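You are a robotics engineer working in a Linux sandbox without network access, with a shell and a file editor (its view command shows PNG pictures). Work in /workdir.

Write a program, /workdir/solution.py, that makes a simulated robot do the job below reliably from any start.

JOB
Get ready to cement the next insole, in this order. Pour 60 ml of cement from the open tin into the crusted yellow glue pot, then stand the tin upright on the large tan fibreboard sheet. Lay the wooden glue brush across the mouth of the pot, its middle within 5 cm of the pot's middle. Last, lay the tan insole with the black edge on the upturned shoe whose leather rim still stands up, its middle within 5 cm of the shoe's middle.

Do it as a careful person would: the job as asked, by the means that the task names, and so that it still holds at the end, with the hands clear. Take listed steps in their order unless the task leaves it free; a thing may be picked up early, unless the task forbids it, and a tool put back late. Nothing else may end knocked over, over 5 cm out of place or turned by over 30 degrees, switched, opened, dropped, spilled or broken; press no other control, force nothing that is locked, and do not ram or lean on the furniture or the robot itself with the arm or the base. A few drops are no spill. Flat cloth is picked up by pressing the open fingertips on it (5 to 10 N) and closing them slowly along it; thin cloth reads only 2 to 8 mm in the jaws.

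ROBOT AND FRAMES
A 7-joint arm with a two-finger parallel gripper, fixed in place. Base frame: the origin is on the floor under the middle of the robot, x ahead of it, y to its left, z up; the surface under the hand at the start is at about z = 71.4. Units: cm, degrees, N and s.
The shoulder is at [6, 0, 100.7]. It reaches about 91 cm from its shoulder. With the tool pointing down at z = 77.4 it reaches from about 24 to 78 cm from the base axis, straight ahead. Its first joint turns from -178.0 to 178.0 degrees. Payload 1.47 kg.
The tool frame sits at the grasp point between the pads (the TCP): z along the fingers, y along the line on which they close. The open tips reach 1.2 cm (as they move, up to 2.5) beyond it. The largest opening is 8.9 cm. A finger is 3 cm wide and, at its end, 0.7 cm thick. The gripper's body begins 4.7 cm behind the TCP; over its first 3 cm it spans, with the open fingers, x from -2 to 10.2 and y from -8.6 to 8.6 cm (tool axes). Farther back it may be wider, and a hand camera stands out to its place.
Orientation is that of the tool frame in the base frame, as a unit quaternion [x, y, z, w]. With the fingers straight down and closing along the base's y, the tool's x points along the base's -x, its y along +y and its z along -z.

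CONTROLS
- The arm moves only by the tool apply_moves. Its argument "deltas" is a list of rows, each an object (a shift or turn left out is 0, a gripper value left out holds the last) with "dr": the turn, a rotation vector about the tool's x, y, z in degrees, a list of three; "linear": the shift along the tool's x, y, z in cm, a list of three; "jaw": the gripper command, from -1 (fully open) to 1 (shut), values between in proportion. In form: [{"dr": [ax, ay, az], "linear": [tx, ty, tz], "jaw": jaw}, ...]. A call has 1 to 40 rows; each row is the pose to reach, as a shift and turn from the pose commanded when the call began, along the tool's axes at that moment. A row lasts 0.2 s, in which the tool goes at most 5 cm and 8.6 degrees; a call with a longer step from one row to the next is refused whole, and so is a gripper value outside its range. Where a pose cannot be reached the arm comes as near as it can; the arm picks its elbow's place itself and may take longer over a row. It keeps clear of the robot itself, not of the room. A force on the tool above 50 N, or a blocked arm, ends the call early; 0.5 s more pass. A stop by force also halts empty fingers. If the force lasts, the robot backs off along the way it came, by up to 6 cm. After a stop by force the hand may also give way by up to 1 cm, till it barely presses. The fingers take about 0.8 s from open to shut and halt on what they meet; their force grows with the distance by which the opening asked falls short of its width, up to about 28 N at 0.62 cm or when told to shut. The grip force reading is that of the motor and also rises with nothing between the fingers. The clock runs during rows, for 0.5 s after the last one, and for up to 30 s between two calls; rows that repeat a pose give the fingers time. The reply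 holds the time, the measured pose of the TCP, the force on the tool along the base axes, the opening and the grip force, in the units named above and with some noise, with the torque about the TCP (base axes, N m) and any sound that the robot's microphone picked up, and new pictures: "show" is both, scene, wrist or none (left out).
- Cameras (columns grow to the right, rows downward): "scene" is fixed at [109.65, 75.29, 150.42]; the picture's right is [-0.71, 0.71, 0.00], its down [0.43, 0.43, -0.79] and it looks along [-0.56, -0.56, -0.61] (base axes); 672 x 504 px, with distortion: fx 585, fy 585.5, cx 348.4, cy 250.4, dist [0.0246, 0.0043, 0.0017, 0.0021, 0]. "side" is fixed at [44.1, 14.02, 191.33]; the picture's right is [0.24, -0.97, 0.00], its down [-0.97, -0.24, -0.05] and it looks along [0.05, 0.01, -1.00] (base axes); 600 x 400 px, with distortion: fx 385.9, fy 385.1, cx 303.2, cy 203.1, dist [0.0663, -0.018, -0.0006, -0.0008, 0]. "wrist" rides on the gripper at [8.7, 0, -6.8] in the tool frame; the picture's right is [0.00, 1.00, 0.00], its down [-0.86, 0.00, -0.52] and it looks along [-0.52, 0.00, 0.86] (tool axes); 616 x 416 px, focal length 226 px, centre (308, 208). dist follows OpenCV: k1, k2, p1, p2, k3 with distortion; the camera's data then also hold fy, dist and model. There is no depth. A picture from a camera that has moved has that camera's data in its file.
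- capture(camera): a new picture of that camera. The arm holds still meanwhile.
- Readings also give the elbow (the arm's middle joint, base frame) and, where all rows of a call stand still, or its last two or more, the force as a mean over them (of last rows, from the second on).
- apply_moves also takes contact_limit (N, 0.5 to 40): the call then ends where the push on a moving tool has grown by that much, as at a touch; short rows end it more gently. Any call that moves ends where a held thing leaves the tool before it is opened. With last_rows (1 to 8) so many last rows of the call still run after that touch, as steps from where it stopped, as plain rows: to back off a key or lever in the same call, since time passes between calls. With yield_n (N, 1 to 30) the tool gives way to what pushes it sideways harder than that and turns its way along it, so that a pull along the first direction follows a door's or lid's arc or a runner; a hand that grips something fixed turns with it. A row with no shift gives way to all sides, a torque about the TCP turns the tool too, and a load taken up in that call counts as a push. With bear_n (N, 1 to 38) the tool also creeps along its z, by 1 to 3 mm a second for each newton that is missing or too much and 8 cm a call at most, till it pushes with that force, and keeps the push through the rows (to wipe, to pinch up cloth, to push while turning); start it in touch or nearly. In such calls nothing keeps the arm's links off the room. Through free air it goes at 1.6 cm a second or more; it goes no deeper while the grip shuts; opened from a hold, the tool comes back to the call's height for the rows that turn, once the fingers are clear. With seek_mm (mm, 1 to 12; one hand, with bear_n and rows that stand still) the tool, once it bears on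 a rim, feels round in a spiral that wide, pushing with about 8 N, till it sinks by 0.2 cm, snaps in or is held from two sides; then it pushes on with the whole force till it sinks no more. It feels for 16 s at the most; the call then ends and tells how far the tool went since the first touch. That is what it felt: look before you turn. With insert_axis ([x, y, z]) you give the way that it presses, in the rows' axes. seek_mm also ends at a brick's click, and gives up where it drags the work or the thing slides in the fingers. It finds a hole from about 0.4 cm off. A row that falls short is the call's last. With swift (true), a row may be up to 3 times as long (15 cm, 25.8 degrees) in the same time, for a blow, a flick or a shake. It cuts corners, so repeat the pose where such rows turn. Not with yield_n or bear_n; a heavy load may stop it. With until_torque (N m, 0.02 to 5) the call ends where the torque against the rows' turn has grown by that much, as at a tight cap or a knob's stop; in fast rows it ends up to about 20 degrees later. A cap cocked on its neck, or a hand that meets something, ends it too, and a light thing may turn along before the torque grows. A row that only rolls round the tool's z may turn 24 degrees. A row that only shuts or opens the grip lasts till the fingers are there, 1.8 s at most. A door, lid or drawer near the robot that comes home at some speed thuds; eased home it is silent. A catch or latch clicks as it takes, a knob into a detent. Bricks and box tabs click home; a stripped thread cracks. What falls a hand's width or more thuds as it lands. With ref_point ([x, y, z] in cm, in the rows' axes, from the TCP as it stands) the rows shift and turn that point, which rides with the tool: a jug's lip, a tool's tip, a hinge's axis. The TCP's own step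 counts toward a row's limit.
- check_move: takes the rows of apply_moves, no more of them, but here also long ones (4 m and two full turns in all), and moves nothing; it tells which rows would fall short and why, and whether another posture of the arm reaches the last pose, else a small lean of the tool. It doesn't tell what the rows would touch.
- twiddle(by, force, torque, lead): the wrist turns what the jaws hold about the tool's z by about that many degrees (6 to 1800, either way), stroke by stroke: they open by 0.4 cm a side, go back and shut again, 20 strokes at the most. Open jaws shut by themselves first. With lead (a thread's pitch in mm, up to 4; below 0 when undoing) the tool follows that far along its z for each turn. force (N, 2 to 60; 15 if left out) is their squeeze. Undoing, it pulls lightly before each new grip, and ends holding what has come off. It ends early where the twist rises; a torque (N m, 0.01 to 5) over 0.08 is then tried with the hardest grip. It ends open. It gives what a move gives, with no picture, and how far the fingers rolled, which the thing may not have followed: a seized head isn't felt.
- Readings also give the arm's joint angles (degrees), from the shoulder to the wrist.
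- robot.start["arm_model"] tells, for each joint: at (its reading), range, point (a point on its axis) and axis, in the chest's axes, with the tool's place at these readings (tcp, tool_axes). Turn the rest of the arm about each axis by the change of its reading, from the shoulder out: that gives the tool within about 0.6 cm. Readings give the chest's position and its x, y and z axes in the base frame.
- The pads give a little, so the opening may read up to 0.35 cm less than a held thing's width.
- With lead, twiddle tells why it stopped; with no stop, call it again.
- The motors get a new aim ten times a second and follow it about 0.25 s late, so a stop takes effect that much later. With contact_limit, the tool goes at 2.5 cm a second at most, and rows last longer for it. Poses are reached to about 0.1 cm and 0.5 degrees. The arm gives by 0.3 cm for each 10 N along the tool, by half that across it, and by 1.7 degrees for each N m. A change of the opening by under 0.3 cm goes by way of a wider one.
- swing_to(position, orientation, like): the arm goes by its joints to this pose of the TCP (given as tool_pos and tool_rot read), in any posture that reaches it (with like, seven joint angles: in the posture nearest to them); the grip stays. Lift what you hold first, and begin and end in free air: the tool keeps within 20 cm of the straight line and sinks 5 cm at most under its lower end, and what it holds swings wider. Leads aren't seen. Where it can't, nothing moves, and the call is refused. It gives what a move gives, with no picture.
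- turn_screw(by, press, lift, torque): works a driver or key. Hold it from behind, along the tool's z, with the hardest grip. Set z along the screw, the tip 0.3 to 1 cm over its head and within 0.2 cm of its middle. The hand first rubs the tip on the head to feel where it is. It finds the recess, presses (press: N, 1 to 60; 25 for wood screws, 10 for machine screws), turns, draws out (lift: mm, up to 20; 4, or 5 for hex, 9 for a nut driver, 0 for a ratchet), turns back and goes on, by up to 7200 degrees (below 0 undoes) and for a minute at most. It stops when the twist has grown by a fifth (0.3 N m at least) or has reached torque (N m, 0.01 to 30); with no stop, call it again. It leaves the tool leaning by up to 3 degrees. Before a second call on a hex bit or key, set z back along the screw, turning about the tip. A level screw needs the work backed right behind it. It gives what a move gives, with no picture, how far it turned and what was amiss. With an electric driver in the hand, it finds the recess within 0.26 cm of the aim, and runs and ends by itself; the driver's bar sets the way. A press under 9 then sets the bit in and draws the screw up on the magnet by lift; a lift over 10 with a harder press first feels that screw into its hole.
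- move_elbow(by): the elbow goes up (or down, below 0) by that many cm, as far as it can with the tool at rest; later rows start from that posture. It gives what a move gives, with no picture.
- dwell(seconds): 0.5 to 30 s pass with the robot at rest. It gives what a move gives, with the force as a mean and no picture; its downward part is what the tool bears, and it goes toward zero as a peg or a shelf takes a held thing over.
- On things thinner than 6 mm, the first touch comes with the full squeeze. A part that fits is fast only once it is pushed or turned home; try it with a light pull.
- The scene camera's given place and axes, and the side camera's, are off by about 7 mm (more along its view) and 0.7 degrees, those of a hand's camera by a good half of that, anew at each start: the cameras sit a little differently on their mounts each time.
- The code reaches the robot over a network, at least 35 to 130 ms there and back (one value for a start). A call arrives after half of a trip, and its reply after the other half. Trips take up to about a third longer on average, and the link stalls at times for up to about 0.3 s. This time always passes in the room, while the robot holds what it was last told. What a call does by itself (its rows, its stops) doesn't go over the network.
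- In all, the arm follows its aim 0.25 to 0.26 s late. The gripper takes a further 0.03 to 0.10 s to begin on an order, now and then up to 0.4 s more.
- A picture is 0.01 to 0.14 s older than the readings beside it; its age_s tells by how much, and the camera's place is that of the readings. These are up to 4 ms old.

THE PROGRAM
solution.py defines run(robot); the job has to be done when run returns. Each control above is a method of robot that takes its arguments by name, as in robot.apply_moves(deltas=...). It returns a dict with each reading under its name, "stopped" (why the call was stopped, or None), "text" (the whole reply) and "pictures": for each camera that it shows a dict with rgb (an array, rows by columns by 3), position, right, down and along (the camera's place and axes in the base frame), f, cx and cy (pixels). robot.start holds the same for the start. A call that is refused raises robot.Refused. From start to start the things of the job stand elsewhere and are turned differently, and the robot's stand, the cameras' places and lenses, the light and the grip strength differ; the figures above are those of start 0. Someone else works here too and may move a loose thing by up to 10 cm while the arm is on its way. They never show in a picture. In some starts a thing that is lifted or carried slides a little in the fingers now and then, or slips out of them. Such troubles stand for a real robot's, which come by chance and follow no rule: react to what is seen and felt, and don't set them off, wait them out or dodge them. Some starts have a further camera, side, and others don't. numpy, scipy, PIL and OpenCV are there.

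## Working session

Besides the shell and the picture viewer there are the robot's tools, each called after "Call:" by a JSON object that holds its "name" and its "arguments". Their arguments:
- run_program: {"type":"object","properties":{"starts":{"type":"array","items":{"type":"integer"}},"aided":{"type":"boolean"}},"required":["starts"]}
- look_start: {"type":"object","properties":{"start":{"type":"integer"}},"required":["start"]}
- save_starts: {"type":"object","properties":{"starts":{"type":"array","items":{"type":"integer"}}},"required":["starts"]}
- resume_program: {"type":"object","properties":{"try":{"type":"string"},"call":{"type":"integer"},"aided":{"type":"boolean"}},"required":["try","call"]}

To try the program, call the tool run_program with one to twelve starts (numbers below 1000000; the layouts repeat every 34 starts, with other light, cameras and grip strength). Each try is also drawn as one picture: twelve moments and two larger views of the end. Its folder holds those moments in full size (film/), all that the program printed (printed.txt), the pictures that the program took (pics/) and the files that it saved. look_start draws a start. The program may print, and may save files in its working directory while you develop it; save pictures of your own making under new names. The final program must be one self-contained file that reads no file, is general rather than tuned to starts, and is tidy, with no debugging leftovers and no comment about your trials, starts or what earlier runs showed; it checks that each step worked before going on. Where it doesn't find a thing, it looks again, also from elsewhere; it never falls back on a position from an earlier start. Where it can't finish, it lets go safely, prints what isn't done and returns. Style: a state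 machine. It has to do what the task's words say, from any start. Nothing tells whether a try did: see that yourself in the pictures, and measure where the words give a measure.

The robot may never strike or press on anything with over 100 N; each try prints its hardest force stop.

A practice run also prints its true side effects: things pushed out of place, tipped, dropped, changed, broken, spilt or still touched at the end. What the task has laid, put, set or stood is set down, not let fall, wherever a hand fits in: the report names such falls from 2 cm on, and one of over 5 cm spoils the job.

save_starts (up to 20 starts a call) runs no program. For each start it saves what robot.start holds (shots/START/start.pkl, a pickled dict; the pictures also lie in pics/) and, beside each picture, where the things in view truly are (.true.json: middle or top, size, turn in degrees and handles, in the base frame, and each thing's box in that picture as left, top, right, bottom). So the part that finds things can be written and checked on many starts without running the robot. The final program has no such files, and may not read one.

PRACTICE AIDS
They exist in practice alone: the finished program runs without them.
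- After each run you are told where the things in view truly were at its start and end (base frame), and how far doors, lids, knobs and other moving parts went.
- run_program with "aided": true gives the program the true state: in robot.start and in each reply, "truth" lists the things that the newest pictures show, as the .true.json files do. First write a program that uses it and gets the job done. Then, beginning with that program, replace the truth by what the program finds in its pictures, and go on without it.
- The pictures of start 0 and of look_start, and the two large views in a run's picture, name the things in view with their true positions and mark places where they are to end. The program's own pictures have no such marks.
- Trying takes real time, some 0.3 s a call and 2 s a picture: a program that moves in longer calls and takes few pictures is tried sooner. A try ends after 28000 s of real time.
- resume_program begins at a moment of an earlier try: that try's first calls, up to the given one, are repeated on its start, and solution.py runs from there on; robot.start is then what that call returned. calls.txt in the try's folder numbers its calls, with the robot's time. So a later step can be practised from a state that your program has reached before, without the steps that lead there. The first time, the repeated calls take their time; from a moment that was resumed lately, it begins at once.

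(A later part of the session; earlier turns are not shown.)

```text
truly, at the start (base frame, cm): cement tin middle [51.2, -12.0, 77.5], turned 7.0 degrees; yellow glue pot middle [52.5, 43.3, 75.3], turned -120.0 degrees; tan fibreboard sheet middle [54.5, 60.6, 72.1], turned -90.0 degrees; glue brush middle [45.9, 9.4, 72.4], turned -90.0 degrees; leather-backed tan insole middle [61.6, 15.0, 75.3], turned -75.0 degrees; cemented black shoe middle [85.0, -2.0, 78.4], turned 90.0 degrees; red wire end middle [48.5, 36.1, 72.1], turned -90.0 degrees; blue lighter middle [51.8, 31.5, 72.5], turned -70.0 degrees; lighter button middle [52.4, 28.1, 72.6], slid to -0.0 (shut 0.0, open 0.4); clear plastic bag middle [58.9, 37.2, 73.2]; bent red copper wire middle [55.4, 24.5, 72.3], turned -89.0 degrees; curved fibreboard strip middle [50.3, 15.4, 72.2], turned -90.0 degrees
truly, at the end (base frame, cm): cement tin middle [53.1, 58.4, 77.7], turned -104.0 degrees; yellow glue pot middle [52.5, 43.3, 75.3], turned -120.0 degrees; tan fibreboard sheet middle [54.5, 60.6, 72.1], turned -90.0 degrees; glue brush middle [51.9, 44.0, 79.0], turned -48.0 degrees; leather-backed tan insole middle [85.3, -2.1, 84.9], turned 89.0 degrees; cemented black shoe middle [85.0, -2.0, 78.4], turned 90.0 degrees; cemented shoe right side margin middle [81.1, 3.1, 83.8], turned to 74.3 degrees (shut 0.0, open 72.0); cemented shoe right waist margin middle [82.6, -3.9, 83.6], turned to 68.7 degrees (shut 0.0, open 72.0); cemented shoe right quarter margin middle [82.2, -10.4, 83.6], turned to 74.3 degrees (shut 0.0, open 72.0); cemented shoe right toe margin middle [81.7, 9.0, 83.9], turned to 72.0 degrees (shut 0.0, open 72.0); cemented shoe left waist margin middle [88.3, -3.9,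 83.6], turned to 72.0 degrees (shut 0.0, open 72.0); cemented shoe right heel corner margin middle [82.6, -14.5, 83.6], turned to 72.0 degrees (shut 0.0, open 72.0); cemented shoe left side margin middle [89.1, 3.1, 83.8], turned to 70.1 degrees (shut 0.0, open 72.0); cemented shoe left quarter margin middle [88.1, -10.4, 83.6], turned to 74.4 degrees (shut 0.0, open 72.0); cemented shoe toe tip margin middle [84.7, 11.9, 83.9], turned to 72.0 degrees (shut 0.0, open 72.0); cemented shoe left toe margin middle [87.8, 9.0, 83.9], turned to 72.1 degrees (shut 0.0, open 72.0)
truly, parts that move: lighter button slides from 0 (shut) to 4 (open) mm: -0 at the start, -0 to -0 on the way, -0 at the end; lasting pincers handle turns from 0 (shut) to 32 (open) degrees: 3.9 at the start, 3.8 to 3.9 on the way, 3.8 at the end; cemented shoe right side margin turns from 0 (shut) to 72 (open) degrees: 72 at the start, 72 to 79 on the way, 74.3 at the end; left stove knob turns from 0 (shut) to 150 (open) degrees: 0 at the start, 0 to 0 on the way, 0 at the end; tack pulling nippers handle turns from 0 (shut) to 32 (open) degrees: 4 at the start, 4 to 4 on the way, 4 at the end; cemented shoe right quarter margin turns from 0 (shut) to 72 (open) degrees: 72 at the start, 72 to 74.3 on the way, 74.3 at the end; cemented shoe right heel corner margin turns from 0 (shut) to 72 (open) degrees: 72 at the start, 72 to 72 on the way, 72 at the end; cemented shoe right waist margin turns from 0 (shut) to 72 (open) degrees: 72 at the start, 68.7 to 72 on the way, 68.7 at the end
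take_insole: it slipped out of the fingers
Done; about 60 ml were poured.

start 3080: the program ran to its end; ended at 1056 s after 121 calls; force stops 0; side effects: none; picture: runs/032_start3080/film.png
truly, at the start (base frame, cm): cement tin middle [49.8, -16.9, 77.5], turned -74.0 degrees; yellow glue pot middle [52.5, 43.3, 75.3], turned -120.0 degrees; tan fibreboard sheet middle [54.5, 60.6, 72.1], turned -90.0 degrees; glue brush middle [45.9, 9.4, 72.4], turned -90.0 degrees; leather-backed tan insole middle [61.6, 15.0, 75.3], turned -75.0 degrees; cemented black shoe middle [85.0, -2.0, 78.4], turned 90.0 degrees; fibreboard chip middle [53.1, -1.6, 72.1], turned -90.0 degrees; fibreboard sliver middle [56.7, 4.9, 72.1], turned -90.0 degrees; curved fibreboard strip middle [50.3, 15.4, 72.2], turned -90.0 degrees
truly, at the end (base frame, cm): cement tin middle [52.9, 58.3, 77.7], turned -173.0 degrees; yellow glue pot middle [52.5, 43.3, 75.3], turned -120.0 degrees; tan fibreboard sheet middle [54.5, 60.6, 72.1], turned -90.0 degrees; glue brush middle [51.8, 44.2, 79.0], turned -47.0 degrees; leather-backed tan insole middle [85.4, -2.2, 84.9], turned 88.0 degrees; cemented black shoe middle [85.0, -2.0, 78.4], turned 90.0 degrees; cemented shoe right side margin middle [81.1, 3.1, 83.8], turned to 74.5 degrees (shut 0.0, open 72.0); cemented shoe right waist margin middle [82.6, -3.9, 83.6], turned to 70.8 degrees (shut 0.0, open 72.0); cemented shoe right quarter margin middle [82.2, -10.4, 83.6], turned to 72.0 degrees (shut 0.0, open 72.0); cemented shoe right toe margin middle [81.7, 9.0, 83.9], turned to 72.0 degrees (shut 0.0, open 72.0); cemented shoe left waist margin middle [88.3, -3.9, 83.6], turned to 72.0 degrees (shut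 0.0, open 72.0); cemented shoe right heel corner margin middle [82.6, -14.5, 83.6], turned to 72.0 degrees (shut 0.0, open 72.0); cemented shoe left side margin middle [89.2, 3.1, 83.8], turned to 72.0 degrees (shut 0.0, open 72.0); cemented shoe left quarter margin middle [88.0, -10.4, 83.6], turned to 71.9 degrees (shut 0.0, open 72.0); cemented shoe toe tip margin middle [84.7, 11.9, 83.9], turned to 72.0 degrees (shut 0.0, open 72.0); cemented shoe left toe margin middle [87.8, 9.0, 83.9], turned to 72.0 degrees (shut 0.0, open 72.0)
truly, parts that move: lasting pincers handle turns from 0 (shut) to 32 (open) degrees: 3.9 at the start, 3.9 to 3.9 on the way, 3.9 at the end; lighter button slides from 0 (shut) to 4 (open) mm: -0 at the start, -0 to -0 on the way, -0 at the end; tack pulling nippers handle turns from 0 (shut) to 32 (open) degrees: 4 at the start, 4 to 4 on the way, 4 at the end; cemented shoe right quarter margin turns from 0 (shut) to 72 (open) degrees: 72 at the start, 72 to 72 on the way, 72 at the end; cemented shoe right heel corner margin turns from 0 (shut) to 72 (open) degrees: 72 at the start, 72 to 72 on the way, 72 at the end; left stove knob turns from 0 (shut) to 150 (open) degrees: 0 at the start, 0 to 0 on the way, 0 at the end; cemented shoe right side margin turns from 0 (shut) to 72 (open) degrees: 72 at the start, 72 to 74.6 on the way, 74.5 at the end; cemented shoe right waist margin turns from 0 (shut) to 72 (open) degrees: 72 at the start, 70.8 to 72 on the way, 70.8 at the end
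take_brush: it slipped out of the fingers
Done; about 58 ml were poured.

start 3083: the program ran to its end; ended at 1029 s after 110 calls; force stops 0; side effects: none; picture: runs/032_start3083/film.png
truly, at the start (base frame, cm): cement tin middle [48.4, -19.2, 77.6], turned 83.0 degrees; yellow glue pot middle [52.5, 48.3, 75.3], turned -120.0 degrees; tan fibreboard sheet middle [54.5, 65.6, 72.1], turned -90.0 degrees; glue brush middle [45.9, 14.4, 72.4], turned -90.0 degrees; leather-backed tan insole middle [61.6, 20.0, 75.3], turned -75.0 degrees; cemented black shoe middle [85.0, 3.0, 78.4], turned 90.0 degrees; fibreboard chip middle [53.1, 3.4, 72.1], turned -90.0 degrees; fibreboard sliver middle [56.7, 9.9, 72.1], turned -90.0 degrees; lasting pincers middle [64.7, -1.9, 72.7], turned 82.0 degrees; short fibreboard strip middle [61.7, 9.3, 72.1], turned -90.0 degrees; lasting pincers handle middle [66.1, -0.7, 72.6], turned to 3.9 degrees (shut 0.0, open 32.0); packet of tacks middle [58.8, 17.0, 72.3], turned -62.0 degrees; curved fibreboard strip middle [50.3, 20.4, 72.2], turned -90.0 degrees; plain tan insole middle [62.9, 20.6, 74.3], turned -102.0 degrees; cemented shoe right side margin middle [81.1, 8.1, 83.8], turned to 72.0 degrees (shut 0.0, open 72.0); cemented shoe right waist margin middle [82.6, 1.1, 83.6], turned to 72.0 degrees (shut 0.0, open 72.0)
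truly, at the end (base frame, cm): cement tin middle [52.2, 62.2, 77.7], turned -18.0 degrees; yellow glue pot middle [52.5, 48.3, 75.3], turned -120.0 degrees; tan fibreboard sheet middle [54.5, 65.5, 72.1], turned -90.0 degrees; glue brush middle [51.8, 49.1, 79.0], turned -49.0 degrees; leather-backed tan insole middle [85.5, 2.8, 84.9], turned 88.0 degrees; cemented black shoe middle [85.0, 3.0, 78.4], turned 90.0 degrees; cemented shoe right side margin middle [81.1, 8.1, 83.8], turned to 72.4 degrees (shut 0.0, open 72.0); cemented shoe right waist margin middle [82.6, 1.1, 83.6], turned to 70.0 degrees (shut 0.0, open 72.0); cemented shoe right quarter margin middle [82.2, -5.4, 83.6], turned to 74.4 degrees (shut 0.0, open 72.0); cemented shoe right toe margin middle [81.7, 14.0, 83.9], turned to 72.0 degrees (shut 0.0, open 72.0); cemented shoe left waist margin middle [88.3, 1.1, 83.6], turned to 72.0 degrees (shut 0.0, open 72.0); cemented shoe right heel corner margin middle [82.6, -9.5, 83.6], turned to 72.0 degrees (shut 0.0, open 72.0); cemented shoe left side margin middle [89.2, 8.1, 83.8], turned to 72.5 degrees (shut 0.0, open 72.0); cemented shoe left quarter margin middle [88.1, -5.4, 83.6], turned to 73.3 degrees (shut 0.0, open 72.0); cemented shoe heel back margin middle [85.0, -11.0, 83.6], turned to 72.0 degrees (shut 0.0, open 72.0); cemented shoe toe tip margin middle [84.7, 16.9, 83.9], turned to 72.0 degrees (shut 0.0, open 72.0)
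truly, parts that move: lasting pincers handle turns from 0 (shut) to 32 (open) degrees: 3.9 at the start, 3.9 to 3.9 on the way, 3.9 at the end; cemented shoe right side margin turns from 0 (shut) to 72 (open) degrees: 72 at the start, 72 to 72.4 on the way, 72.4 at the end; cemented shoe right waist margin turns from 0 (shut) to 72 (open) degrees: 72 at the start, 70 to 72 on the way, 70 at the end; left stove knob turns from 0 (shut) to 150 (open) degrees: 0 at the start, 0 to 0 on the way, 0 at the end; lighter button slides from 0 (shut) to 4 (open) mm: -0 at the start, -0 to -0 on the way, -0 at the end; tack pulling nippers handle turns from 0 (shut) to 32 (open) degrees: 4 at the start, 4 to 4 on the way, 4 at the end; cemented shoe right quarter margin turns from 0 (shut) to 72 (open) degrees: 72 at the start, 72 to 74.4 on the way, 74.4 at the end; cemented shoe right heel corner margin turns from 0 (shut) to 72 (open) degrees: 72 at the start, 72 to 72 on the way, 72 at the end
Done; about 58 ml were poured.

start 3086: the program ran to its end; ended at 1028 s after 109 calls; force stops 0; side effects: none; picture: runs/032_start3086/film.png
truly, at the start (base frame, cm): cement tin middle [52.2, -17.0, 77.5], turned 5.0 degrees; yellow glue pot middle [52.5, 43.3, 75.3], turned -120.0 degrees; tan fibreboard sheet middle [54.5, 60.6, 72.1], turned -90.0 degrees; glue brush middle [45.9, 9.4, 72.4], turned -90.0 degrees; leather-backed tan insole middle [61.6, 15.0, 75.3], turned -75.0 degrees; cemented black shoe middle [85.0, -2.0, 78.4], turned 90.0 degrees; curved fibreboard strip middle [50.3, 15.4, 72.2], turned -90.0 degrees; fibreboard chip middle [53.1, -1.6, 72.1], turned -90.0 degrees; fibreboard sliver middle [56.7, 4.9, 72.1], turned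 -90.0 degrees; packet of tacks middle [58.8, 12.0, 72.3], turned -62.0 degrees; plain tan insole middle [62.9, 15.6, 74.3], turned -102.0 degrees; bent red copper wire middle [55.4, 24.5, 72.3], turned -89.0 degrees; short fibreboard strip middle [61.7, 4.3, 72.1], turned -90.0 degrees; lighter button middle [52.4, 28.1, 72.6], slid to -0.0 (shut 0.0, open 0.4); wide fibreboard strip middle [60.3, 16.7, 72.1], turned -90.0 degrees; black 28 cm right-foot rubber sole middle [65.5, 20.2, 74.6], turned -36.0 degrees
truly, at the end (base frame, cm): cement tin middle [52.7, 57.9, 77.7], turned -105.0 degrees; yellow glue pot middle [52.5, 43.3, 75.3], turned -120.0 degrees; tan fibreboard sheet middle [54.5, 60.6, 72.1], turned -90.0 degrees; glue brush middle [52.0, 44.1, 79.0], turned -47.0 degrees; leather-backed tan insole middle [85.4, -2.2, 84.9], turned 89.0 degrees; cemented black shoe middle [85.0, -2.0, 78.4], turned 90.0 degrees; cemented shoe right side margin middle [81.1, 3.1, 83.8], turned to 74.5 degrees (shut 0.0, open 72.0); cemented shoe right waist margin middle [82.7, -3.9, 83.6], turned to 67.1 degrees (shut 0.0, open 72.0); cemented shoe right quarter margin middle [82.2, -10.4, 83.6], turned to 74.0 degrees (shut 0.0, open 72.0); cemented shoe right toe margin middle [81.7, 9.0, 83.9], turned to 72.0 degrees (shut 0.0, open 72.0); cemented shoe left waist margin middle [88.3, -3.9, 83.6], turned to 72.0 degrees (shut 0.0, open 72.0); cemented shoe right heel corner margin middle [82.6, -14.5, 83.6], turned to 72.0 degrees (shut 0.0, open 72.0); cemented shoe left side margin middle [89.1, 3.1, 83.8], turned to 69.7 degrees (shut 0.0, open 72.0); cemented shoe left quarter margin middle [88.1, -10.4, 83.6], turned to 74.5 degrees (shut 0.0, open 72.0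); cemented shoe toe tip margin middle [84.7, 11.9, 83.9], turned to 72.0 degrees (shut 0.0, open 72.0); cemented shoe left toe margin middle [87.8, 9.0, 83.9], turned to 72.1 degrees (shut 0.0, open 72.0)
truly, parts that move: lighter button slides from 0 (shut) to 4 (open) mm: -0 at the start, -0 to -0 on the way, -0 at the end; lasting pincers handle turns from 0 (shut) to 32 (open) degrees: 3.9 at the start, 3.9 to 3.9 on the way, 3.9 at the end; left stove knob turns from 0 (shut) to 150 (open) degrees: 0 at the start, 0 to 0 on the way, 0 at the end; tack pulling nippers handle turns from 0 (shut) to 32 (open) degrees: 4 at the start, 4 to 4 on the way, 4 at the end; cemented shoe right quarter margin turns from 0 (shut) to 72 (open) degrees: 72 at the start, 72 to 74 on the way, 74 at the end; cemented shoe right heel corner margin turns from 0 (shut) to 72 (open) degrees: 72 at the start, 72 to 72 on the way, 72 at the end; cemented shoe heel back margin turns from 0 (shut) to 72 (open) degrees: 72 at the start, 72 to 72 on the way, 72 at the end; cemented shoe right waist margin turns from 0 (shut) to 72 (open) degrees: 72 at the start, 67.1 to 72 on the way, 67.1 at the end
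Done; about 60 ml were poured.

start 3089: the program ran to its end; ended at 253 s after 54 calls; force stops 0; side effects: none; picture: runs/032_start3089/film.png
truly, at the start (base frame, cm): cement tin middle [46.0, -3.2, 77.5], turned -83.0 degrees; yellow glue pot middle [47.5, 48.3, 75.3], turned -120.0 degrees; tan fibreboard sheet middle [49.5, 65.6, 72.1], turned -90.0 degrees; glue brush middle [40.9, 14.4, 72.4], turned -90.0 degrees; leather-backed tan insole middle [56.6, 20.0, 75.3], turned -75.0 degrees; cemented black shoe middle [80.0, 3.0, 78.4], turned 90.0 degrees; fibreboard chip middle [48.1, 3.4, 72.1], turned -90.0 degrees; left stove knob middle [15.7, -23.9, 81.5], turned to 0.0 degrees (shut 0.0, open 150.0); lasting pincers middle [59.7, -1.9, 72.7], turned 82.0 degrees; fibreboard sliver middle [51.7, 9.9, 72.1], turned -90.0 degrees; lasting pincers handle middle [61.1, -0.7, 72.6], turned to 3.9 degrees (shut 0.0, open 32.0); short fibreboard strip middle [56.7, 9.3, 72.1], turned -90.0 degrees; tack pulling nippers middle [53.0, -28.8, 72.7], turned 95.0 degrees; tack pulling nippers handle middle [54.2, -27.3, 72.6], turned to 4.0 degrees (shut 0.0, open 32.0)
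truly, at the end (base frame, cm): cement tin middle [46.0, -3.2, 77.5], turned -83.0 degrees; yellow glue pot middle [47.5, 48.3, 75.3], turned -120.0 degrees; tan fibreboard sheet middle [49.5, 65.6, 72.1], turned -90.0 degrees; glue brush middle [40.9, 14.4, 72.4], turned -90.0 degrees; leather-backed tan insole middle [56.6, 20.0, 75.3], turned -75.0 degrees; cemented black shoe middle [80.0, 3.0, 78.4], turned 90.0 degrees; left stove knob middle [15.7, -23.9, 81.5], turned to 0.0 degrees (shut 0.0, open 150.0); tack pulling nippers middle [53.0, -28.8, 72.7], turned 95.0 degrees; tack pulling nippers handle middle [54.2, -27.3, 72.6], turned to 4.0 degrees (shut 0.0, open 32.0); taped round magnet middle [45.0, -45.0, 72.8], turned -90.0 degrees; green tin cap middle [60.0, -42.0, 72.8], turned -90.0 degrees
truly, parts that move: left stove knob turns from 0 (shut) to 150 (open) degrees: 0 at the start, 0 to 0 on the way, 0 at the end; lasting pincers handle turns from 0 (shut) to 32 (open) degrees: 3.9 at the start, 3.9 to 3.9 on the way, 3.9 at the end; tack pulling nippers handle turns from 0 (shut) to 32 (open) degrees: 4 at the start, 4 to 4 on the way, 4 at the end; cemented shoe right quarter margin turns from 0 (shut) to 72 (open) degrees: 72 at the start, 72 to 72 on the way, 72 at the end; lighter button slides from 0 (shut) to 4 (open) mm: -0 at the start, -0 to -0 on the way, -0 at the end; cemented shoe right side margin turns from 0 (shut) to 72 (open) degrees: 72 at the start, 72 to 72 on the way, 72 at the end; cemented shoe right heel corner margin turns from 0 (shut) to 72 (open) degrees: 72 at the start, 72 to 72 on the way, 72 at the end; cemented shoe right waist margin turns from 0 (shut) to 72 (open) degrees: 72 at the start, 72 to 72 on the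 way, 72 at the end
survey: the sheet is not to be seen
survey: the sheet is not to be seen
survey: the sheet is not to be seen
survey: the sheet is not to be seen
survey: the sheet is not to be seen
survey: the sheet is not to be seen
Not done: pour 60 ml of cement into the pot; stand the tin on the fibreboard sheet; lay the brush across the pot; lay the insole on the shoe.

start 3092: the program ran to its end; ended at 1067 s after 122 calls; force stops 0; side effects: none; picture: runs/032_start3092/film.png
truly, at the start (base frame, cm): cement tin middle [47.2, -14.7, 77.5], turned 4.0 degrees; yellow glue pot middle [47.5, 43.3, 75.3], turned -120.0 degrees; tan fibreboard sheet middle [49.5, 60.6, 72.1], turned -90.0 degrees; glue brush middle [40.9, 9.4, 72.4], turned -90.0 degrees; leather-backed tan insole middle [56.6, 15.0, 75.3], turned -75.0 degrees; cemented black shoe middle [80.0, -2.0, 78.4], turned 90.0 degrees; curved fibreboard strip middle [45.3, 15.4, 72.2], turned -90.0 degrees; bent red copper wire middle [50.4, 24.5, 72.3], turned -89.0 degrees; lighter button middle [47.4, 28.1, 72.6], slid to -0.0 (shut 0.0, open 0.4); plain tan insole middle [57.9, 15.6, 74.3], turned -102.0 degrees; black 28 cm right-foot rubber sole middle [60.5, 20.2, 74.6], turned -36.0 degrees; blue lighter middle [46.8, 31.5, 72.5], turned -70.0 degrees; packet of tacks middle [53.8, 12.0, 72.3], turned -62.0 degrees; wide fibreboard strip middle [55.3, 16.7, 72.1], turned -90.0 degrees; red wire end middle [43.5, 36.1, 72.1], turned -90.0 degrees; black 28 cm right-foot rubber sole middle [61.6, 22.5, 73.0], turned -34.0 degrees
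truly, at the end (base frame, cm): cement tin middle [49.3, 60.3, 77.7], turned -90.0 degrees; yellow glue pot middle [47.5, 43.3, 75.3], turned -120.0 degrees; tan fibreboard sheet middle [49.5, 60.6, 72.1], turned -90.0 degrees; glue brush middle [46.8, 44.3, 79.0], turned -50.0 degrees; leather-backed tan insole middle [80.5, -1.9, 84.9], turned 89.0 degrees; cemented black shoe middle [80.0, -2.0, 78.4], turned 90.0 degrees; cemented shoe right side margin middle [76.1, 3.1, 83.8], turned to 72.0 degrees (shut 0.0, open 72.0); cemented shoe right waist margin middle [77.6, -3.9, 83.6], turned to 71.8 degrees (shut 0.0, open 72.0); cemented shoe right quarter margin middle [77.2, -10.4, 83.6], turned to 72.0 degrees (shut 0.0, open 72.0); cemented shoe right toe margin middle [76.7, 9.0, 83.9], turned to 72.0 degrees (shut 0.0, open 72.0); cemented shoe left waist margin middle [83.3, -3.9, 83.6], turned to 72.0 degrees (shut 0.0, open 72.0); cemented shoe right heel corner margin middle [77.6, -14.5, 83.6], turned to 72.0 degrees (shut 0.0, open 72.0); cemented shoe left side margin middle [84.2, 3.1, 83.8], turned to 72.0 degrees (shut 0.0, open 72.0); cemented shoe left quarter margin middle [83.0, -10.4, 83.6], turned to 71.9 degrees (shut 0.0, open 72.0); cemented shoe toe tip margin middle [79.7, 11.9, 83.9], turned to 72.0 degrees (shut 0.0, open 72.0); cemented shoe left toe margin middle [82.8, 9.0, 83.9], turned to 71.1 degrees (shut 0.0, open 72.0)
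truly, parts that move: lighter button slides from 0 (shut) to 4 (open) mm: -0 at the start, -0 to -0 on the way, -0 at the end; cemented shoe right side margin turns from 0 (shut) to 72 (open) degrees: 72 at the start, 72 to 72 on the way, 72 at the end; cemented shoe right toe margin turns from 0 (shut) to 72 (open) degrees: 72 at the start, 72 to 72 on the way, 72 at the end; lasting pincers handle turns from 0 (shut) to 32 (open) degrees: 3.9 at the start, 3.9 to 3.9 on the way, 3.9 at the end; cemented shoe right quarter margin turns from 0 (shut) to 72 (open) degrees: 72 at the start, 72 to 72 on the way, 72 at the end; tack pulling nippers handle turns from 0 (shut) to 32 (open) degrees: 4 at the start, 4 to 4 on the way, 4 at the end; cemented shoe right heel corner margin turns from 0 (shut) to 72 (open) degrees: 72 at the start, 72 to 72 on the way, 72 at the end; left stove knob turns from 0 (shut) to 150 (open) degrees: 0 at the start, 0 to 0 on the way, 0 at the end
take_tin: it slipped out of the fingers
Done; about 62 ml were poured.
```

```bash
cd /workdir && md5sum solution.py && cat src/a_head.py src/c_vision.py; ls runs/032_start3089/pics | grep png | tr '\n' ' '
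```

```text
bf46c71667df75c8d3032076592fee8a  solution.py
"""Pour cement into the glue pot, stand the tin on the fibreboard sheet, lay the
brush across the pot and lay the insole on the upturned shoe.

Lengths are in cm, angles in degrees and forces in N, all in the base frame.
"""
import contextlib
import itertools
from collections import Counter
from types import SimpleNamespace as Thing

import cv2
import numpy as np
from scipy.optimize import least_squares
from scipy.spatial.distance import cdist
from scipy.spatial.transform import Rotation

UP = np.array([0.0, 0.0, 1.0])


class Trouble(Exception):
    """A step did not work out; the message tells what was seen or felt."""


class Slipped(Trouble):
    """The thing that was being carried has left the fingers."""


# ---------------------------------------------------------------- geometry

def unit(v):
    return v / np.linalg.norm(v, axis=-1, keepdims=True)


def sin(angle):
    return np.sin(np.radians(angle))


def cos(angle):
    return np.cos(np.radians(angle))


def wrap(angle, period=360):
    return (angle + period / 2) % period - period / 2


def heading(angle):
    return np.array([cos(angle), sin(angle), 0.0])


def azimuth(v):
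    return np.degrees(np.arctan2(v[1], v[0]))


def at_height(p, z):
    return np.array([p[0], p[1], z])


def apart(p, q):
    """Horizontal distance between two points."""
    return np.hypot(p[0] - q[0], p[1] - q[1])


def turn(vector):
    """Rotation matrix of a rotation vector in degrees."""
    return Rotation.from_rotvec(np.array(vector, float), degrees=True).as_matrix()


def turn_vector(matrix):
    return Rotation.from_matrix(matrix).as_rotvec(degrees=True)


def hand(camera, toward=0.0, lean=0.0):
    """Tool axes with the camera on the side `camera` and the fingers pointing
    down, then leaned so that they point toward the azimuth `toward`."""
    down = turn(camera * UP) @ np.diag([1.0, -1.0, -1.0])
    return turn(lean * heading(toward - 90)) @ down


# ---------------------------------------------------------------- pictures

# Colours against white: log(red/green) and its spread, log(green/blue) and its
# spread, and the lowest and highest log brightness.
COLOURS = {
    "tan": (0.12, 0.04, 0.325, 0.08, -1.2, 0.3),
    "wood": (0.15, 0.05, 0.32, 0.10, -1.1, 0.4),
    "board": (0.15, 0.04, 0.36, 0.08, -0.8, 0.4),
    "bristle": (0.13, 0.05, 0.46, 0.12, -1.1, 0.4),
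    "cream": (0.06, 0.035, 0.21, 0.08, -0.8, 0.5),
    "cement": (0.28, 0.10, 0.65, 0.20, -1.9, -0.5),
    "brown": (0.27, 0.10, 0.45, 0.16, -1.9, -0.4),
    "green": (-0.35, 0.17, 0.08, 0.10, -1.9, 0.0),
    "grey": (0.015, 0.04, 0.03, 0.065, -1.2, 0.6),
    "dim": (0.0, 9.0, 0.0, 9.0, -9.0, -0.7),
    "black": (0.0, 0.25, 0.0, 0.35, -9.0, -1.0),
}


def block(low, high):
    return np.array(list(itertools.product(*zip(low, high))), float)


def gripper_blocks(opening):
    """Convex pieces, in the tool frame, that cover the fingers and the palm."""
    tip, half = fingertip(opening), opening / 2
    pad = block([-1.6, half - 0.15, tip - 4.2], [1.6, half + 1.1, tip + 0.1])
    link = np.vstack([block([-1.9, half - 0.2, tip - 5.4], [1.9, half + 2.3, tip - 3.6]),
                      block([-2.0, 1.0, -7.0], [2.0, 6.2, -6.5])])
    return [pad, link, pad * [1, -1, 1], link * [1, -1, 1]]


class View:
    """A picture of the hand camera, with the hand and what it holds blanked."""

    def __init__(self, reply, cargo=()):
        picture = reply["pictures"]["wrist"]
        self.rgb = picture["rgb"]
        self.focal, self.centre = picture["f"], np.array([picture["cx"], picture["cy"]])
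        left, _, right = np.linalg.svd(np.transpose([picture[k] for k in ("right", "down", "along")]))
        self.given = np.array(picture["position"], float), left @ right
        self.origin, self.axes = self.given
        self.white, self.layers = None, {}
        self.p, self.R = np.array(reply["tool_pos"]), Rotation.from_quat(reply["tool_rot"]).as_matrix()
        self.blanked = [*gripper_blocks(reply["opening"]), *cargo]

    def correct(self, mount, white=None):
        """Apply the camera's mounting error (shift, turn) and the light's colour."""
        origin, axes = self.given
        self.origin, self.axes = origin + axes @ mount[:3], axes @ turn(mount[3:])
        self.white = white
        return self

    def rays(self, pixels):
        return np.c_[(pixels - self.centre) / self.focal, np.ones(len(pixels))] @ self.axes.T

    def free(self):
        """Mask of the pixels that show the room."""
        mask = np.ones(self.rgb.shape[:2], np.uint8)
        mask[int(0.87 * len(mask)):] = 0
        for corners in self.blanked:
            local = (corners @ self.R.T + self.p - self.origin) @ self.axes
            pixels = self.focal * local[:, :2] / np.maximum(local[:, 2:], 1) + self.centre
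            cv2.fillConvexPoly(mask, cv2.convexHull(pixels.astype(np.int32)), 0)
        return cv2.erode(mask, np.ones((5, 5), np.uint8))

    def layer(self, name):
        """How well each pixel fits a colour or feature, 0 to 1; NaN where blanked."""
        if name.startswith("not ") and name not in self.layers:
            self.layers[name] = 1 - self.layer(name[4:])
        if name not in self.layers:
            tone = np.log((cv2.GaussianBlur(self.rgb.astype(np.float32), (0, 0), 0.6) + 8) / (self.white + 8))
            red, green, blue = cv2.split(tone.astype(np.float32))
            if name in COLOURS:
                u, du, v, dv, low, high = COLOURS[name]
                # A colour comes out paler where its red or green is more than the camera can show.
                top = np.log((255 + 8) / (self.white + 8)).tolist()
                u, v = np.minimum(top[0] - green, u), np.clip(top[1] - blue, 0.7 * v, v)
                outside = np.maximum(0, np.maximum(low - green, green - high))
                fit = np.exp(-0.5 * (((red - green - u) / du) ** 2 + ((green - blue - v) / dv) ** 2
                                     + (outside / 0.2) ** 2))
            elif name == "edge":
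                slopes = [cv2.Sobel(c, -1, i, 1 - i) for c in (green, 2 * (red - blue)) for i in (0, 1)]
                fit = np.tanh(np.sqrt(sum(s ** 2 for s in slopes)))
            else:
                channel, kind = (blue, cv2.MORPH_TOPHAT) if name == "white line" else (red, cv2.MORPH_BLACKHAT)
                fit = np.tanh(2 * cv2.morphologyEx(channel, kind, np.ones((7, 7), np.uint8)))
            fit = cv2.GaussianBlur(fit, (0, 0), 0.8)
            self.layers[name] = np.where(self.free(), fit, np.nan).astype(np.float32)
        return self.layers[name]

    def pixels(self, points):
        """Columns and rows of an array of points (any x any x 3, float32)."""
        x, y, z = cv2.split(cv2.transform(points, np.c_[self.axes.T, -self.origin @ self.axes]))
        scale = self.focal / np.maximum(z, 1e-3)
        return x * scale + float(self.centre[0]), y * scale + float(self.centre[1])


def white_of(views):
    """The colour that white has in this light: that of the brightest in blue, with
    its tint taken from pixels that are not overexposed."""
    pixels = np.vstack([cv2.blur(view.rgb, (3, 3))[view.free() > 0][::7] for view in views]).astype(float)
    sound = pixels[pixels.max(axis=1) < 250]
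    low, high = np.percentile(sound[:, 2], [98, 99.8])
    tint = np.median(sound[(sound[:, 2] >= low) & (sound[:, 2] <= high)], axis=0)
    return tint / tint[2] * np.percentile(pixels[:, 2], 95.5)


def calibrate(views):
    """The camera's mounting error and the bench's height, from spots that are
    seen in two pictures."""
    sift = cv2.SIFT_create(1500, contrastThreshold=0.02)
    spots = [sift.detectAndCompute(cv2.cvtColor(v.rgb, cv2.COLOR_RGB2GRAY), v.free()) for v in views]
    pairs = []
    for (a, (keys_a, marks_a)), (b, (keys_b, marks_b)) in itertools.combinations(zip(views, spots), 2):
        if min(len(keys_a), len(keys_b)) < 2 or np.linalg.norm(a.origin - b.origin) < 3:
            continue
        pixels = np.array([keys_a[m.queryIdx].pt + keys_b[m.trainIdx].pt
                           for m, rival in cv2.BFMatcher().knnMatch(marks_a, marks_b, k=2)
                           if m.distance < 0.7 * rival.distance]) - 0.25
        if len(pixels) > 5:
            pairs.append((a, b, pixels))
    if sum(len(pixels) for *_, pixels in pairs) < 150:
        raise Trouble("too few spots of the bench are seen twice")

    def meet(mount):
        """By how many pixels each two rays miss, and the heights where they meet."""
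        misses, heights = [], []
        for a, b, pixels in pairs:
            one, two = a.correct(mount).rays(pixels[:, :2]), b.correct(mount).rays(pixels[:, 2:])
            normal, base = np.cross(one, two), b.origin - a.origin
            square = (normal ** 2).sum(axis=1) + 1e-9
            first, second = ((np.cross(base, ray) * normal).sum(axis=1) / square for ray in (two, one))
            misses.append(a.focal * (normal @ base) / np.sqrt(square) / np.hypot(first, second))
            heights.append(a.origin[2] + first * one[:, 2])
        return np.concatenate(misses), np.concatenate(heights)

    mount = np.zeros(6)
    for scale in (2, 0.7, 0.3):
        mount = least_squares(lambda x: meet(x)[0], mount, loss="cauchy", f_scale=scale).x
    misses, heights = meet(mount)
    heights = np.sort(heights[(np.abs(misses) < 0.5) & (heights > 40)])
    crowd = np.searchsorted(heights, heights + 0.3) - np.searchsorted(heights, heights - 0.3)
    return mount, np.median(heights[np.abs(heights - heights[crowd.argmax()]) < 0.4])


# ------------------------------------------------------------------ things

def border(corners, offsets=(0,), z=0.0, step=0.7):
    """Points round an anticlockwise polygon, pushed outward by each offset."""
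    loop = np.array([*corners, corners[0]], float)
    run = np.r_[0, np.cumsum(np.linalg.norm(np.diff(loop, axis=0), axis=1))]
    marks = np.linspace(0, run[-1], int(run[-1] / step), endpoint=False)
    points = np.transpose([np.interp(marks, run, column) for column in loop.T] + [np.full(len(marks), z)])
    outward = np.cross(unit(np.roll(points, -1, axis=0) - np.roll(points, 1, axis=0)), UP)
    return np.vstack([points + offset * outward for offset in offsets])


def oblong(x0, x1, half):
    return [(x0, -half), (x1, -half), (x1, half), (x0, half)]


def arcs(span, *rings):
    """Points on rings (radius, z), up to `span` degrees to both sides of +x."""
    return np.array([at_height(radius * heading(angle), z)
                     for radius, z in rings for angle in np.linspace(-span, span, 3 + span // 5)])


def strands(*offsets):
    return np.array([[0, y, z] for y in offsets for z in range(6, 46)], float)


class Kind:
    """What a thing looks like, in a frame of its own that lies in its top.

    parts:   (layer, points) that a picture should show
    heights: where that frame may be above the bench
    leeway:  how far its height, roll and pitch may differ from that and from level
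    least:   the likeness from which on it counts as seen
    hull:    points that enclose it, for things that are carried
    play:    how far it may then shift and turn in the fingers
    round_:  it has no front, so its +x is taken to face the camera
    """

    def __init__(self, name, parts, heights, leeway, least, hull=None, play=None, round_=False):
        shuffle = np.random.default_rng(0).permutation
        self.name, self.parts = name, [(layer, shuffle(points)) for layer, points in parts]
        self.heights, self.least, self.hull, self.play, self.round = heights, least, hull, play, round_
        self.spread = np.array([0.7, 0.7, *leeway, 0 if round_ else 5])


INSOLE_OUTLINE = [
    (-13.1, 0), (-12.6, -1.4), (-11.4, -2.2), (-9, -2.45), (-4, -2.0), (-1.6, -1.85), (0, -2.0), (3.1, -3.15),
    (4.6, -3.45), (7.1, -3.5), (9, -3.15), (11, -2.3), (13.05, -1.0), (13.05, 0.8), (11, 2.0), (9, 2.8),
    (7.1, 3.3), (4.6, 3.5), (2, 3.35), (-2, 2.7), (-6, 2.5), (-10, 2.5), (-11.3, 2.35), (-12.5, 1.6)]
SHOE_RIM = [
    (-13.6, -1.5), (-11.2, -2.75), (-5.6, -2.65), (-1, -3.15), (2, -3.9), (8.4, -3.95), (13.8, -1.4),
    (13.8, 1.8), (8.4, 4.1), (4, 3.5), (1.5, 2.6), (-2, 2.0), (-5.5, 2.2), (-11, 2.85), (-13.6, 1.6)]
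SHEET_OUTLINE = [
    (-10.2, -8), (-1.1, -7.4), (4.4, -6.3), (10.3, -4.2), (8.3, -1.7), (7.2, 1.3), (7.1, 6.8), (5.3, 8.3),
    (0.7, 5.7), (-5.7, 3.8), (-10.8, 1.5)]
HANDLE_OUTLINE = [
    (-8.6, -0.5), (-4, -0.75), (1.8, -0.5), (3.9, -1.15), (3.9, 1.15), (1.8, 0.5), (-4, 0.75), (-8.6, 0.5)]

TIN = Kind("tin", [
    ("white line", arcs(180, (2.93, 0))),
    ("edge", arcs(180, (2.93, 0))),
    ("green", np.vstack([arcs(70, (3.12, -1.65)), arcs(40, (4.5, -3.1), (4.5, -3.7))])),
    ("grey", arcs(100, (3.5, -2.0), (4.1, -2.35))),
    ("dim", arcs(100, (1.0, 0), (2.3, 0)))],
    heights=[11.0], leeway=(0.3, 1, 1), least=0.41, round_=True,
    hull=arcs(180, (3.1, 0), (4.6, -2.5), (4.6, -5), (4.6, -8), (4.6, -11)), play=(0.1, 0.1, 0.6, 0, 0, 0))
POT = Kind("pot", [
    ("cream", border(oblong(-4.6, 4.5, 2.4), (0.3, 0.7, 1.2))),
    ("cement", border(oblong(-4.6, 4.5, 2.4), (-0.3, -0.8, -1.6)))],
    heights=[6.3], leeway=(0.1, 0, 0), least=0.45)
POST = Kind("post", [
    ("brown", strands(-0.6, 0, 0.6)),
    ("edge", strands(-1.4, 1.4)),
    ("not brown", strands(-2.4, 2.4))],
    heights=[0.0], leeway=(0, 4, 4), least=0.5, round_=True)
SHEET = Kind("sheet", [
    ("board", border(SHEET_OUTLINE, (-0.4, -1.5, -3.5), step=1.2)),
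    ("not board", border(SHEET_OUTLINE, (0.4, 1.5), step=1.2))],
    heights=[0.2], leeway=(0, 0, 0), least=0.62)
BRUSH = Kind("brush", [
    ("wood", border(HANDLE_OUTLINE, (-0.15, -0.4))),
    ("not wood", border(HANDLE_OUTLINE, (0.2, 0.5))),
    ("grey", border(oblong(4.1, 5.9, 1.3), (-0.2, -0.5), step=0.4)),
    ("bristle", border(oblong(5.9, 8.6, 1.3), (-0.2, -0.6), step=0.5))],
    heights=[0.65], leeway=(0.3, 0, 1), least=0.55,
    hull=border(oblong(-8.8, 8.8, 1.3)), play=(0.5, 0.15, 0.1, 1, 2, 2))
INSOLE = Kind("insole", [
    ("tan", border(INSOLE_OUTLINE, (-0.2, -0.6, -1.5))),
    ("not tan", border(INSOLE_OUTLINE, (0.12, 0.6))),
    ("black line", border(INSOLE_OUTLINE, (0.12,), z=-0.05))],
    heights=[1.0, 3.5], leeway=(1.0, 3, 5), least=0.46,
    hull=border(INSOLE_OUTLINE, (0.4,)), play=(0.7, 0.15, 0.4, 2, 3, 2))
SHOE = Kind("shoe", [
    ("cream", border(SHOE_RIM, (-1.0, -1.8), z=-1.3)),
    ("white line", border(SHOE_RIM, step=0.5)),
    ("black", border(SHOE_RIM, (0.1,), z=-1.2)),
    ("not cream", border(SHOE_RIM, (0.7,)))],
    heights=[12.4], leeway=(0.3, 0, 0), least=0.43)


def placed(points, places, axes):
    """A thing's points at each of many poses: points x poses x 3."""
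    matrix = np.concatenate([axes, places[:, :, None]], axis=2).reshape(-1, 4).astype(np.float32)
    return (np.c_[points, np.ones(len(points))].astype(np.float32) @ matrix.T).reshape(len(points), -1, 3)


def facing(view, places, axes):
    """The axes of round things, turned so that their +x is toward the camera."""
    side = unit(np.cross(axes[:, :, 2], view.origin - places))
    return np.stack([np.cross(side, axes[:, :, 2]), side, axes[:, :, 2]], axis=2)


def likeness(kind, views, places, axes, detail=None):
    """How well the pictures show the thing at each pose, from 0 to 1, judged by
    `detail` points of each part. A point that no picture shows counts as 0.2."""
    fit = 1.0
    turned = [facing(view, places, axes) for view in views] if kind.round else None
    for layer, points in kind.parts:
        points, total, count = points[:detail], 0.0, 0
        world = placed(points, places, axes)
        for number, view in enumerate(views):
            if kind.round:
                world = placed(points, places, turned[number])
            values = cv2.remap(view.layer(layer), *view.pixels(world), cv2.INTER_LINEAR, borderValue=np.nan)
            total, count = total + np.fmax(values, 0), count + np.isfinite(values).astype(np.float32)
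        fit = fit * ((total + 0.002) / (count + 0.01)).mean(axis=0)
    return fit ** (1 / len(kind.parts))


def refine(kind, views, p, R, spread, rounds=14):
    """Improve a pose by drawing ever closer guesses round the best ones."""
    random = np.random.default_rng(0)
    mean, scatter = np.zeros(6), np.eye(6)
    for _ in range(rounds):
        guesses = np.vstack([mean, random.multivariate_normal(mean, scatter, 200)])
        places, axes = p + (guesses * spread)[:, :3] @ R.T, R @ turn((guesses * spread)[:, 3:])
        fits = likeness(kind, views, places, axes)
        best = np.argsort(0.002 * (guesses ** 2).sum(axis=1) - fits)[:25]
        steps = guesses[best] - mean
        mean, scatter = guesses[best].mean(axis=0), 0.3 * scatter + 0.7 * steps.T @ steps / len(best)
    first = best[0]
    return Thing(p=places[first], R=axes[first], yaw=azimuth(axes[first, :, 0]), fit=fits[first])


def search(kind, views, places):
    """The best match of a thing at any of the places, turned any way."""
    yaws = np.arange(0, 1 if kind.round else 360, 10)
    axes = turn(yaws[:, None] * UP)
    spots, turns = np.indices((len(places), len(yaws))).reshape(2, -1)
    for detail, keep in ((4, 40000), (12, 2000), (None, 2000)):
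        fits = [likeness(kind, views, places[spots[i:i + 8000]], axes[turns[i:i + 8000]], detail)
                for i in range(0, len(spots), 8000)]
        best = np.argsort(-np.concatenate(fits))[:keep]
        spots, turns = spots[best], turns[best]
    found = []
    while len(spots) and len(found) < 6:
        p, yaw = places[spots[0]], yaws[turns[0]]
        found.append(refine(kind, views, p, axes[turns[0]], kind.spread, rounds=6))
        others = apart(places[spots].T, p) + np.abs(wrap(yaws[turns] - yaw)) / 10 > 3
        spots, turns = spots[others], turns[others]
    best = max(found, key=lambda thing: thing.fit)
    reverse = refine(kind, views, best.p, best.R @ turn(180 * UP), kind.spread, rounds=6)
    best = max(best, reverse, key=lambda thing: thing.fit)
    return refine(kind, views, best.p, best.R, kind.spread / 2)


def grid(centre, reach, heights):
    """Places 1 cm apart, up to `reach` from a centre, at each of the heights."""
    offsets = np.mgrid[-reach:reach + 1, -reach:reach + 1].reshape(2, -1).T
    level = centre[:2] + offsets[np.hypot(*offsets.T) <= reach]
    return np.vstack([np.c_[level, np.full(len(level), z)] for z in heights])
000_scene.png 000_side.png 000_wrist.png 003_wrist.png 005_wrist.png 006_wrist.png 008_wrist.png 009_wrist.png 011_wrist.png 012_wrist.png 017_wrist.png 019_wrist.png 020_wrist.png 022_wrist.png 023_wrist.png 025_wrist.png 026_wrist.png 031_wrist.png 033_wrist.png 034_wrist.png 036_wrist.png 037_wrist.png 039_wrist.png 040_wrist.png 045_wrist.png 046_wrist.png 048_wrist.png 049_wrist.png 050_wrist.png 052_wrist.png 053_wrist.png 057_wrist.png 058_wrist.png 060_wrist.png 061_wrist.png 062_wrist.png 063_wrist.png 065_wrist.png 069_wrist.png 070_wrist.png 071_wrist.png 073_wrist.png 074_wrist.png 075_wrist.png 076_wrist.png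 
```

```bash
cd /workdir && python3 - <<'E'
import glob,cv2,numpy as np
fs=sorted(glob.glob('runs/032_start3089/pics/*_wrist.png'))[1:7]
ims=[]
for f in fs:
    im=cv2.imread(f); cv2.putText(im,f[-13:-10],(5,25),0,0.9,(0,0,255),2); ims.append(cv2.resize(im,(493,333)))
cv2.imwrite('out/s3089.png',np.vstack([np.hstack(ims[i:i+3]) for i in (0,3)]))
E
```

```text
(no output)
```

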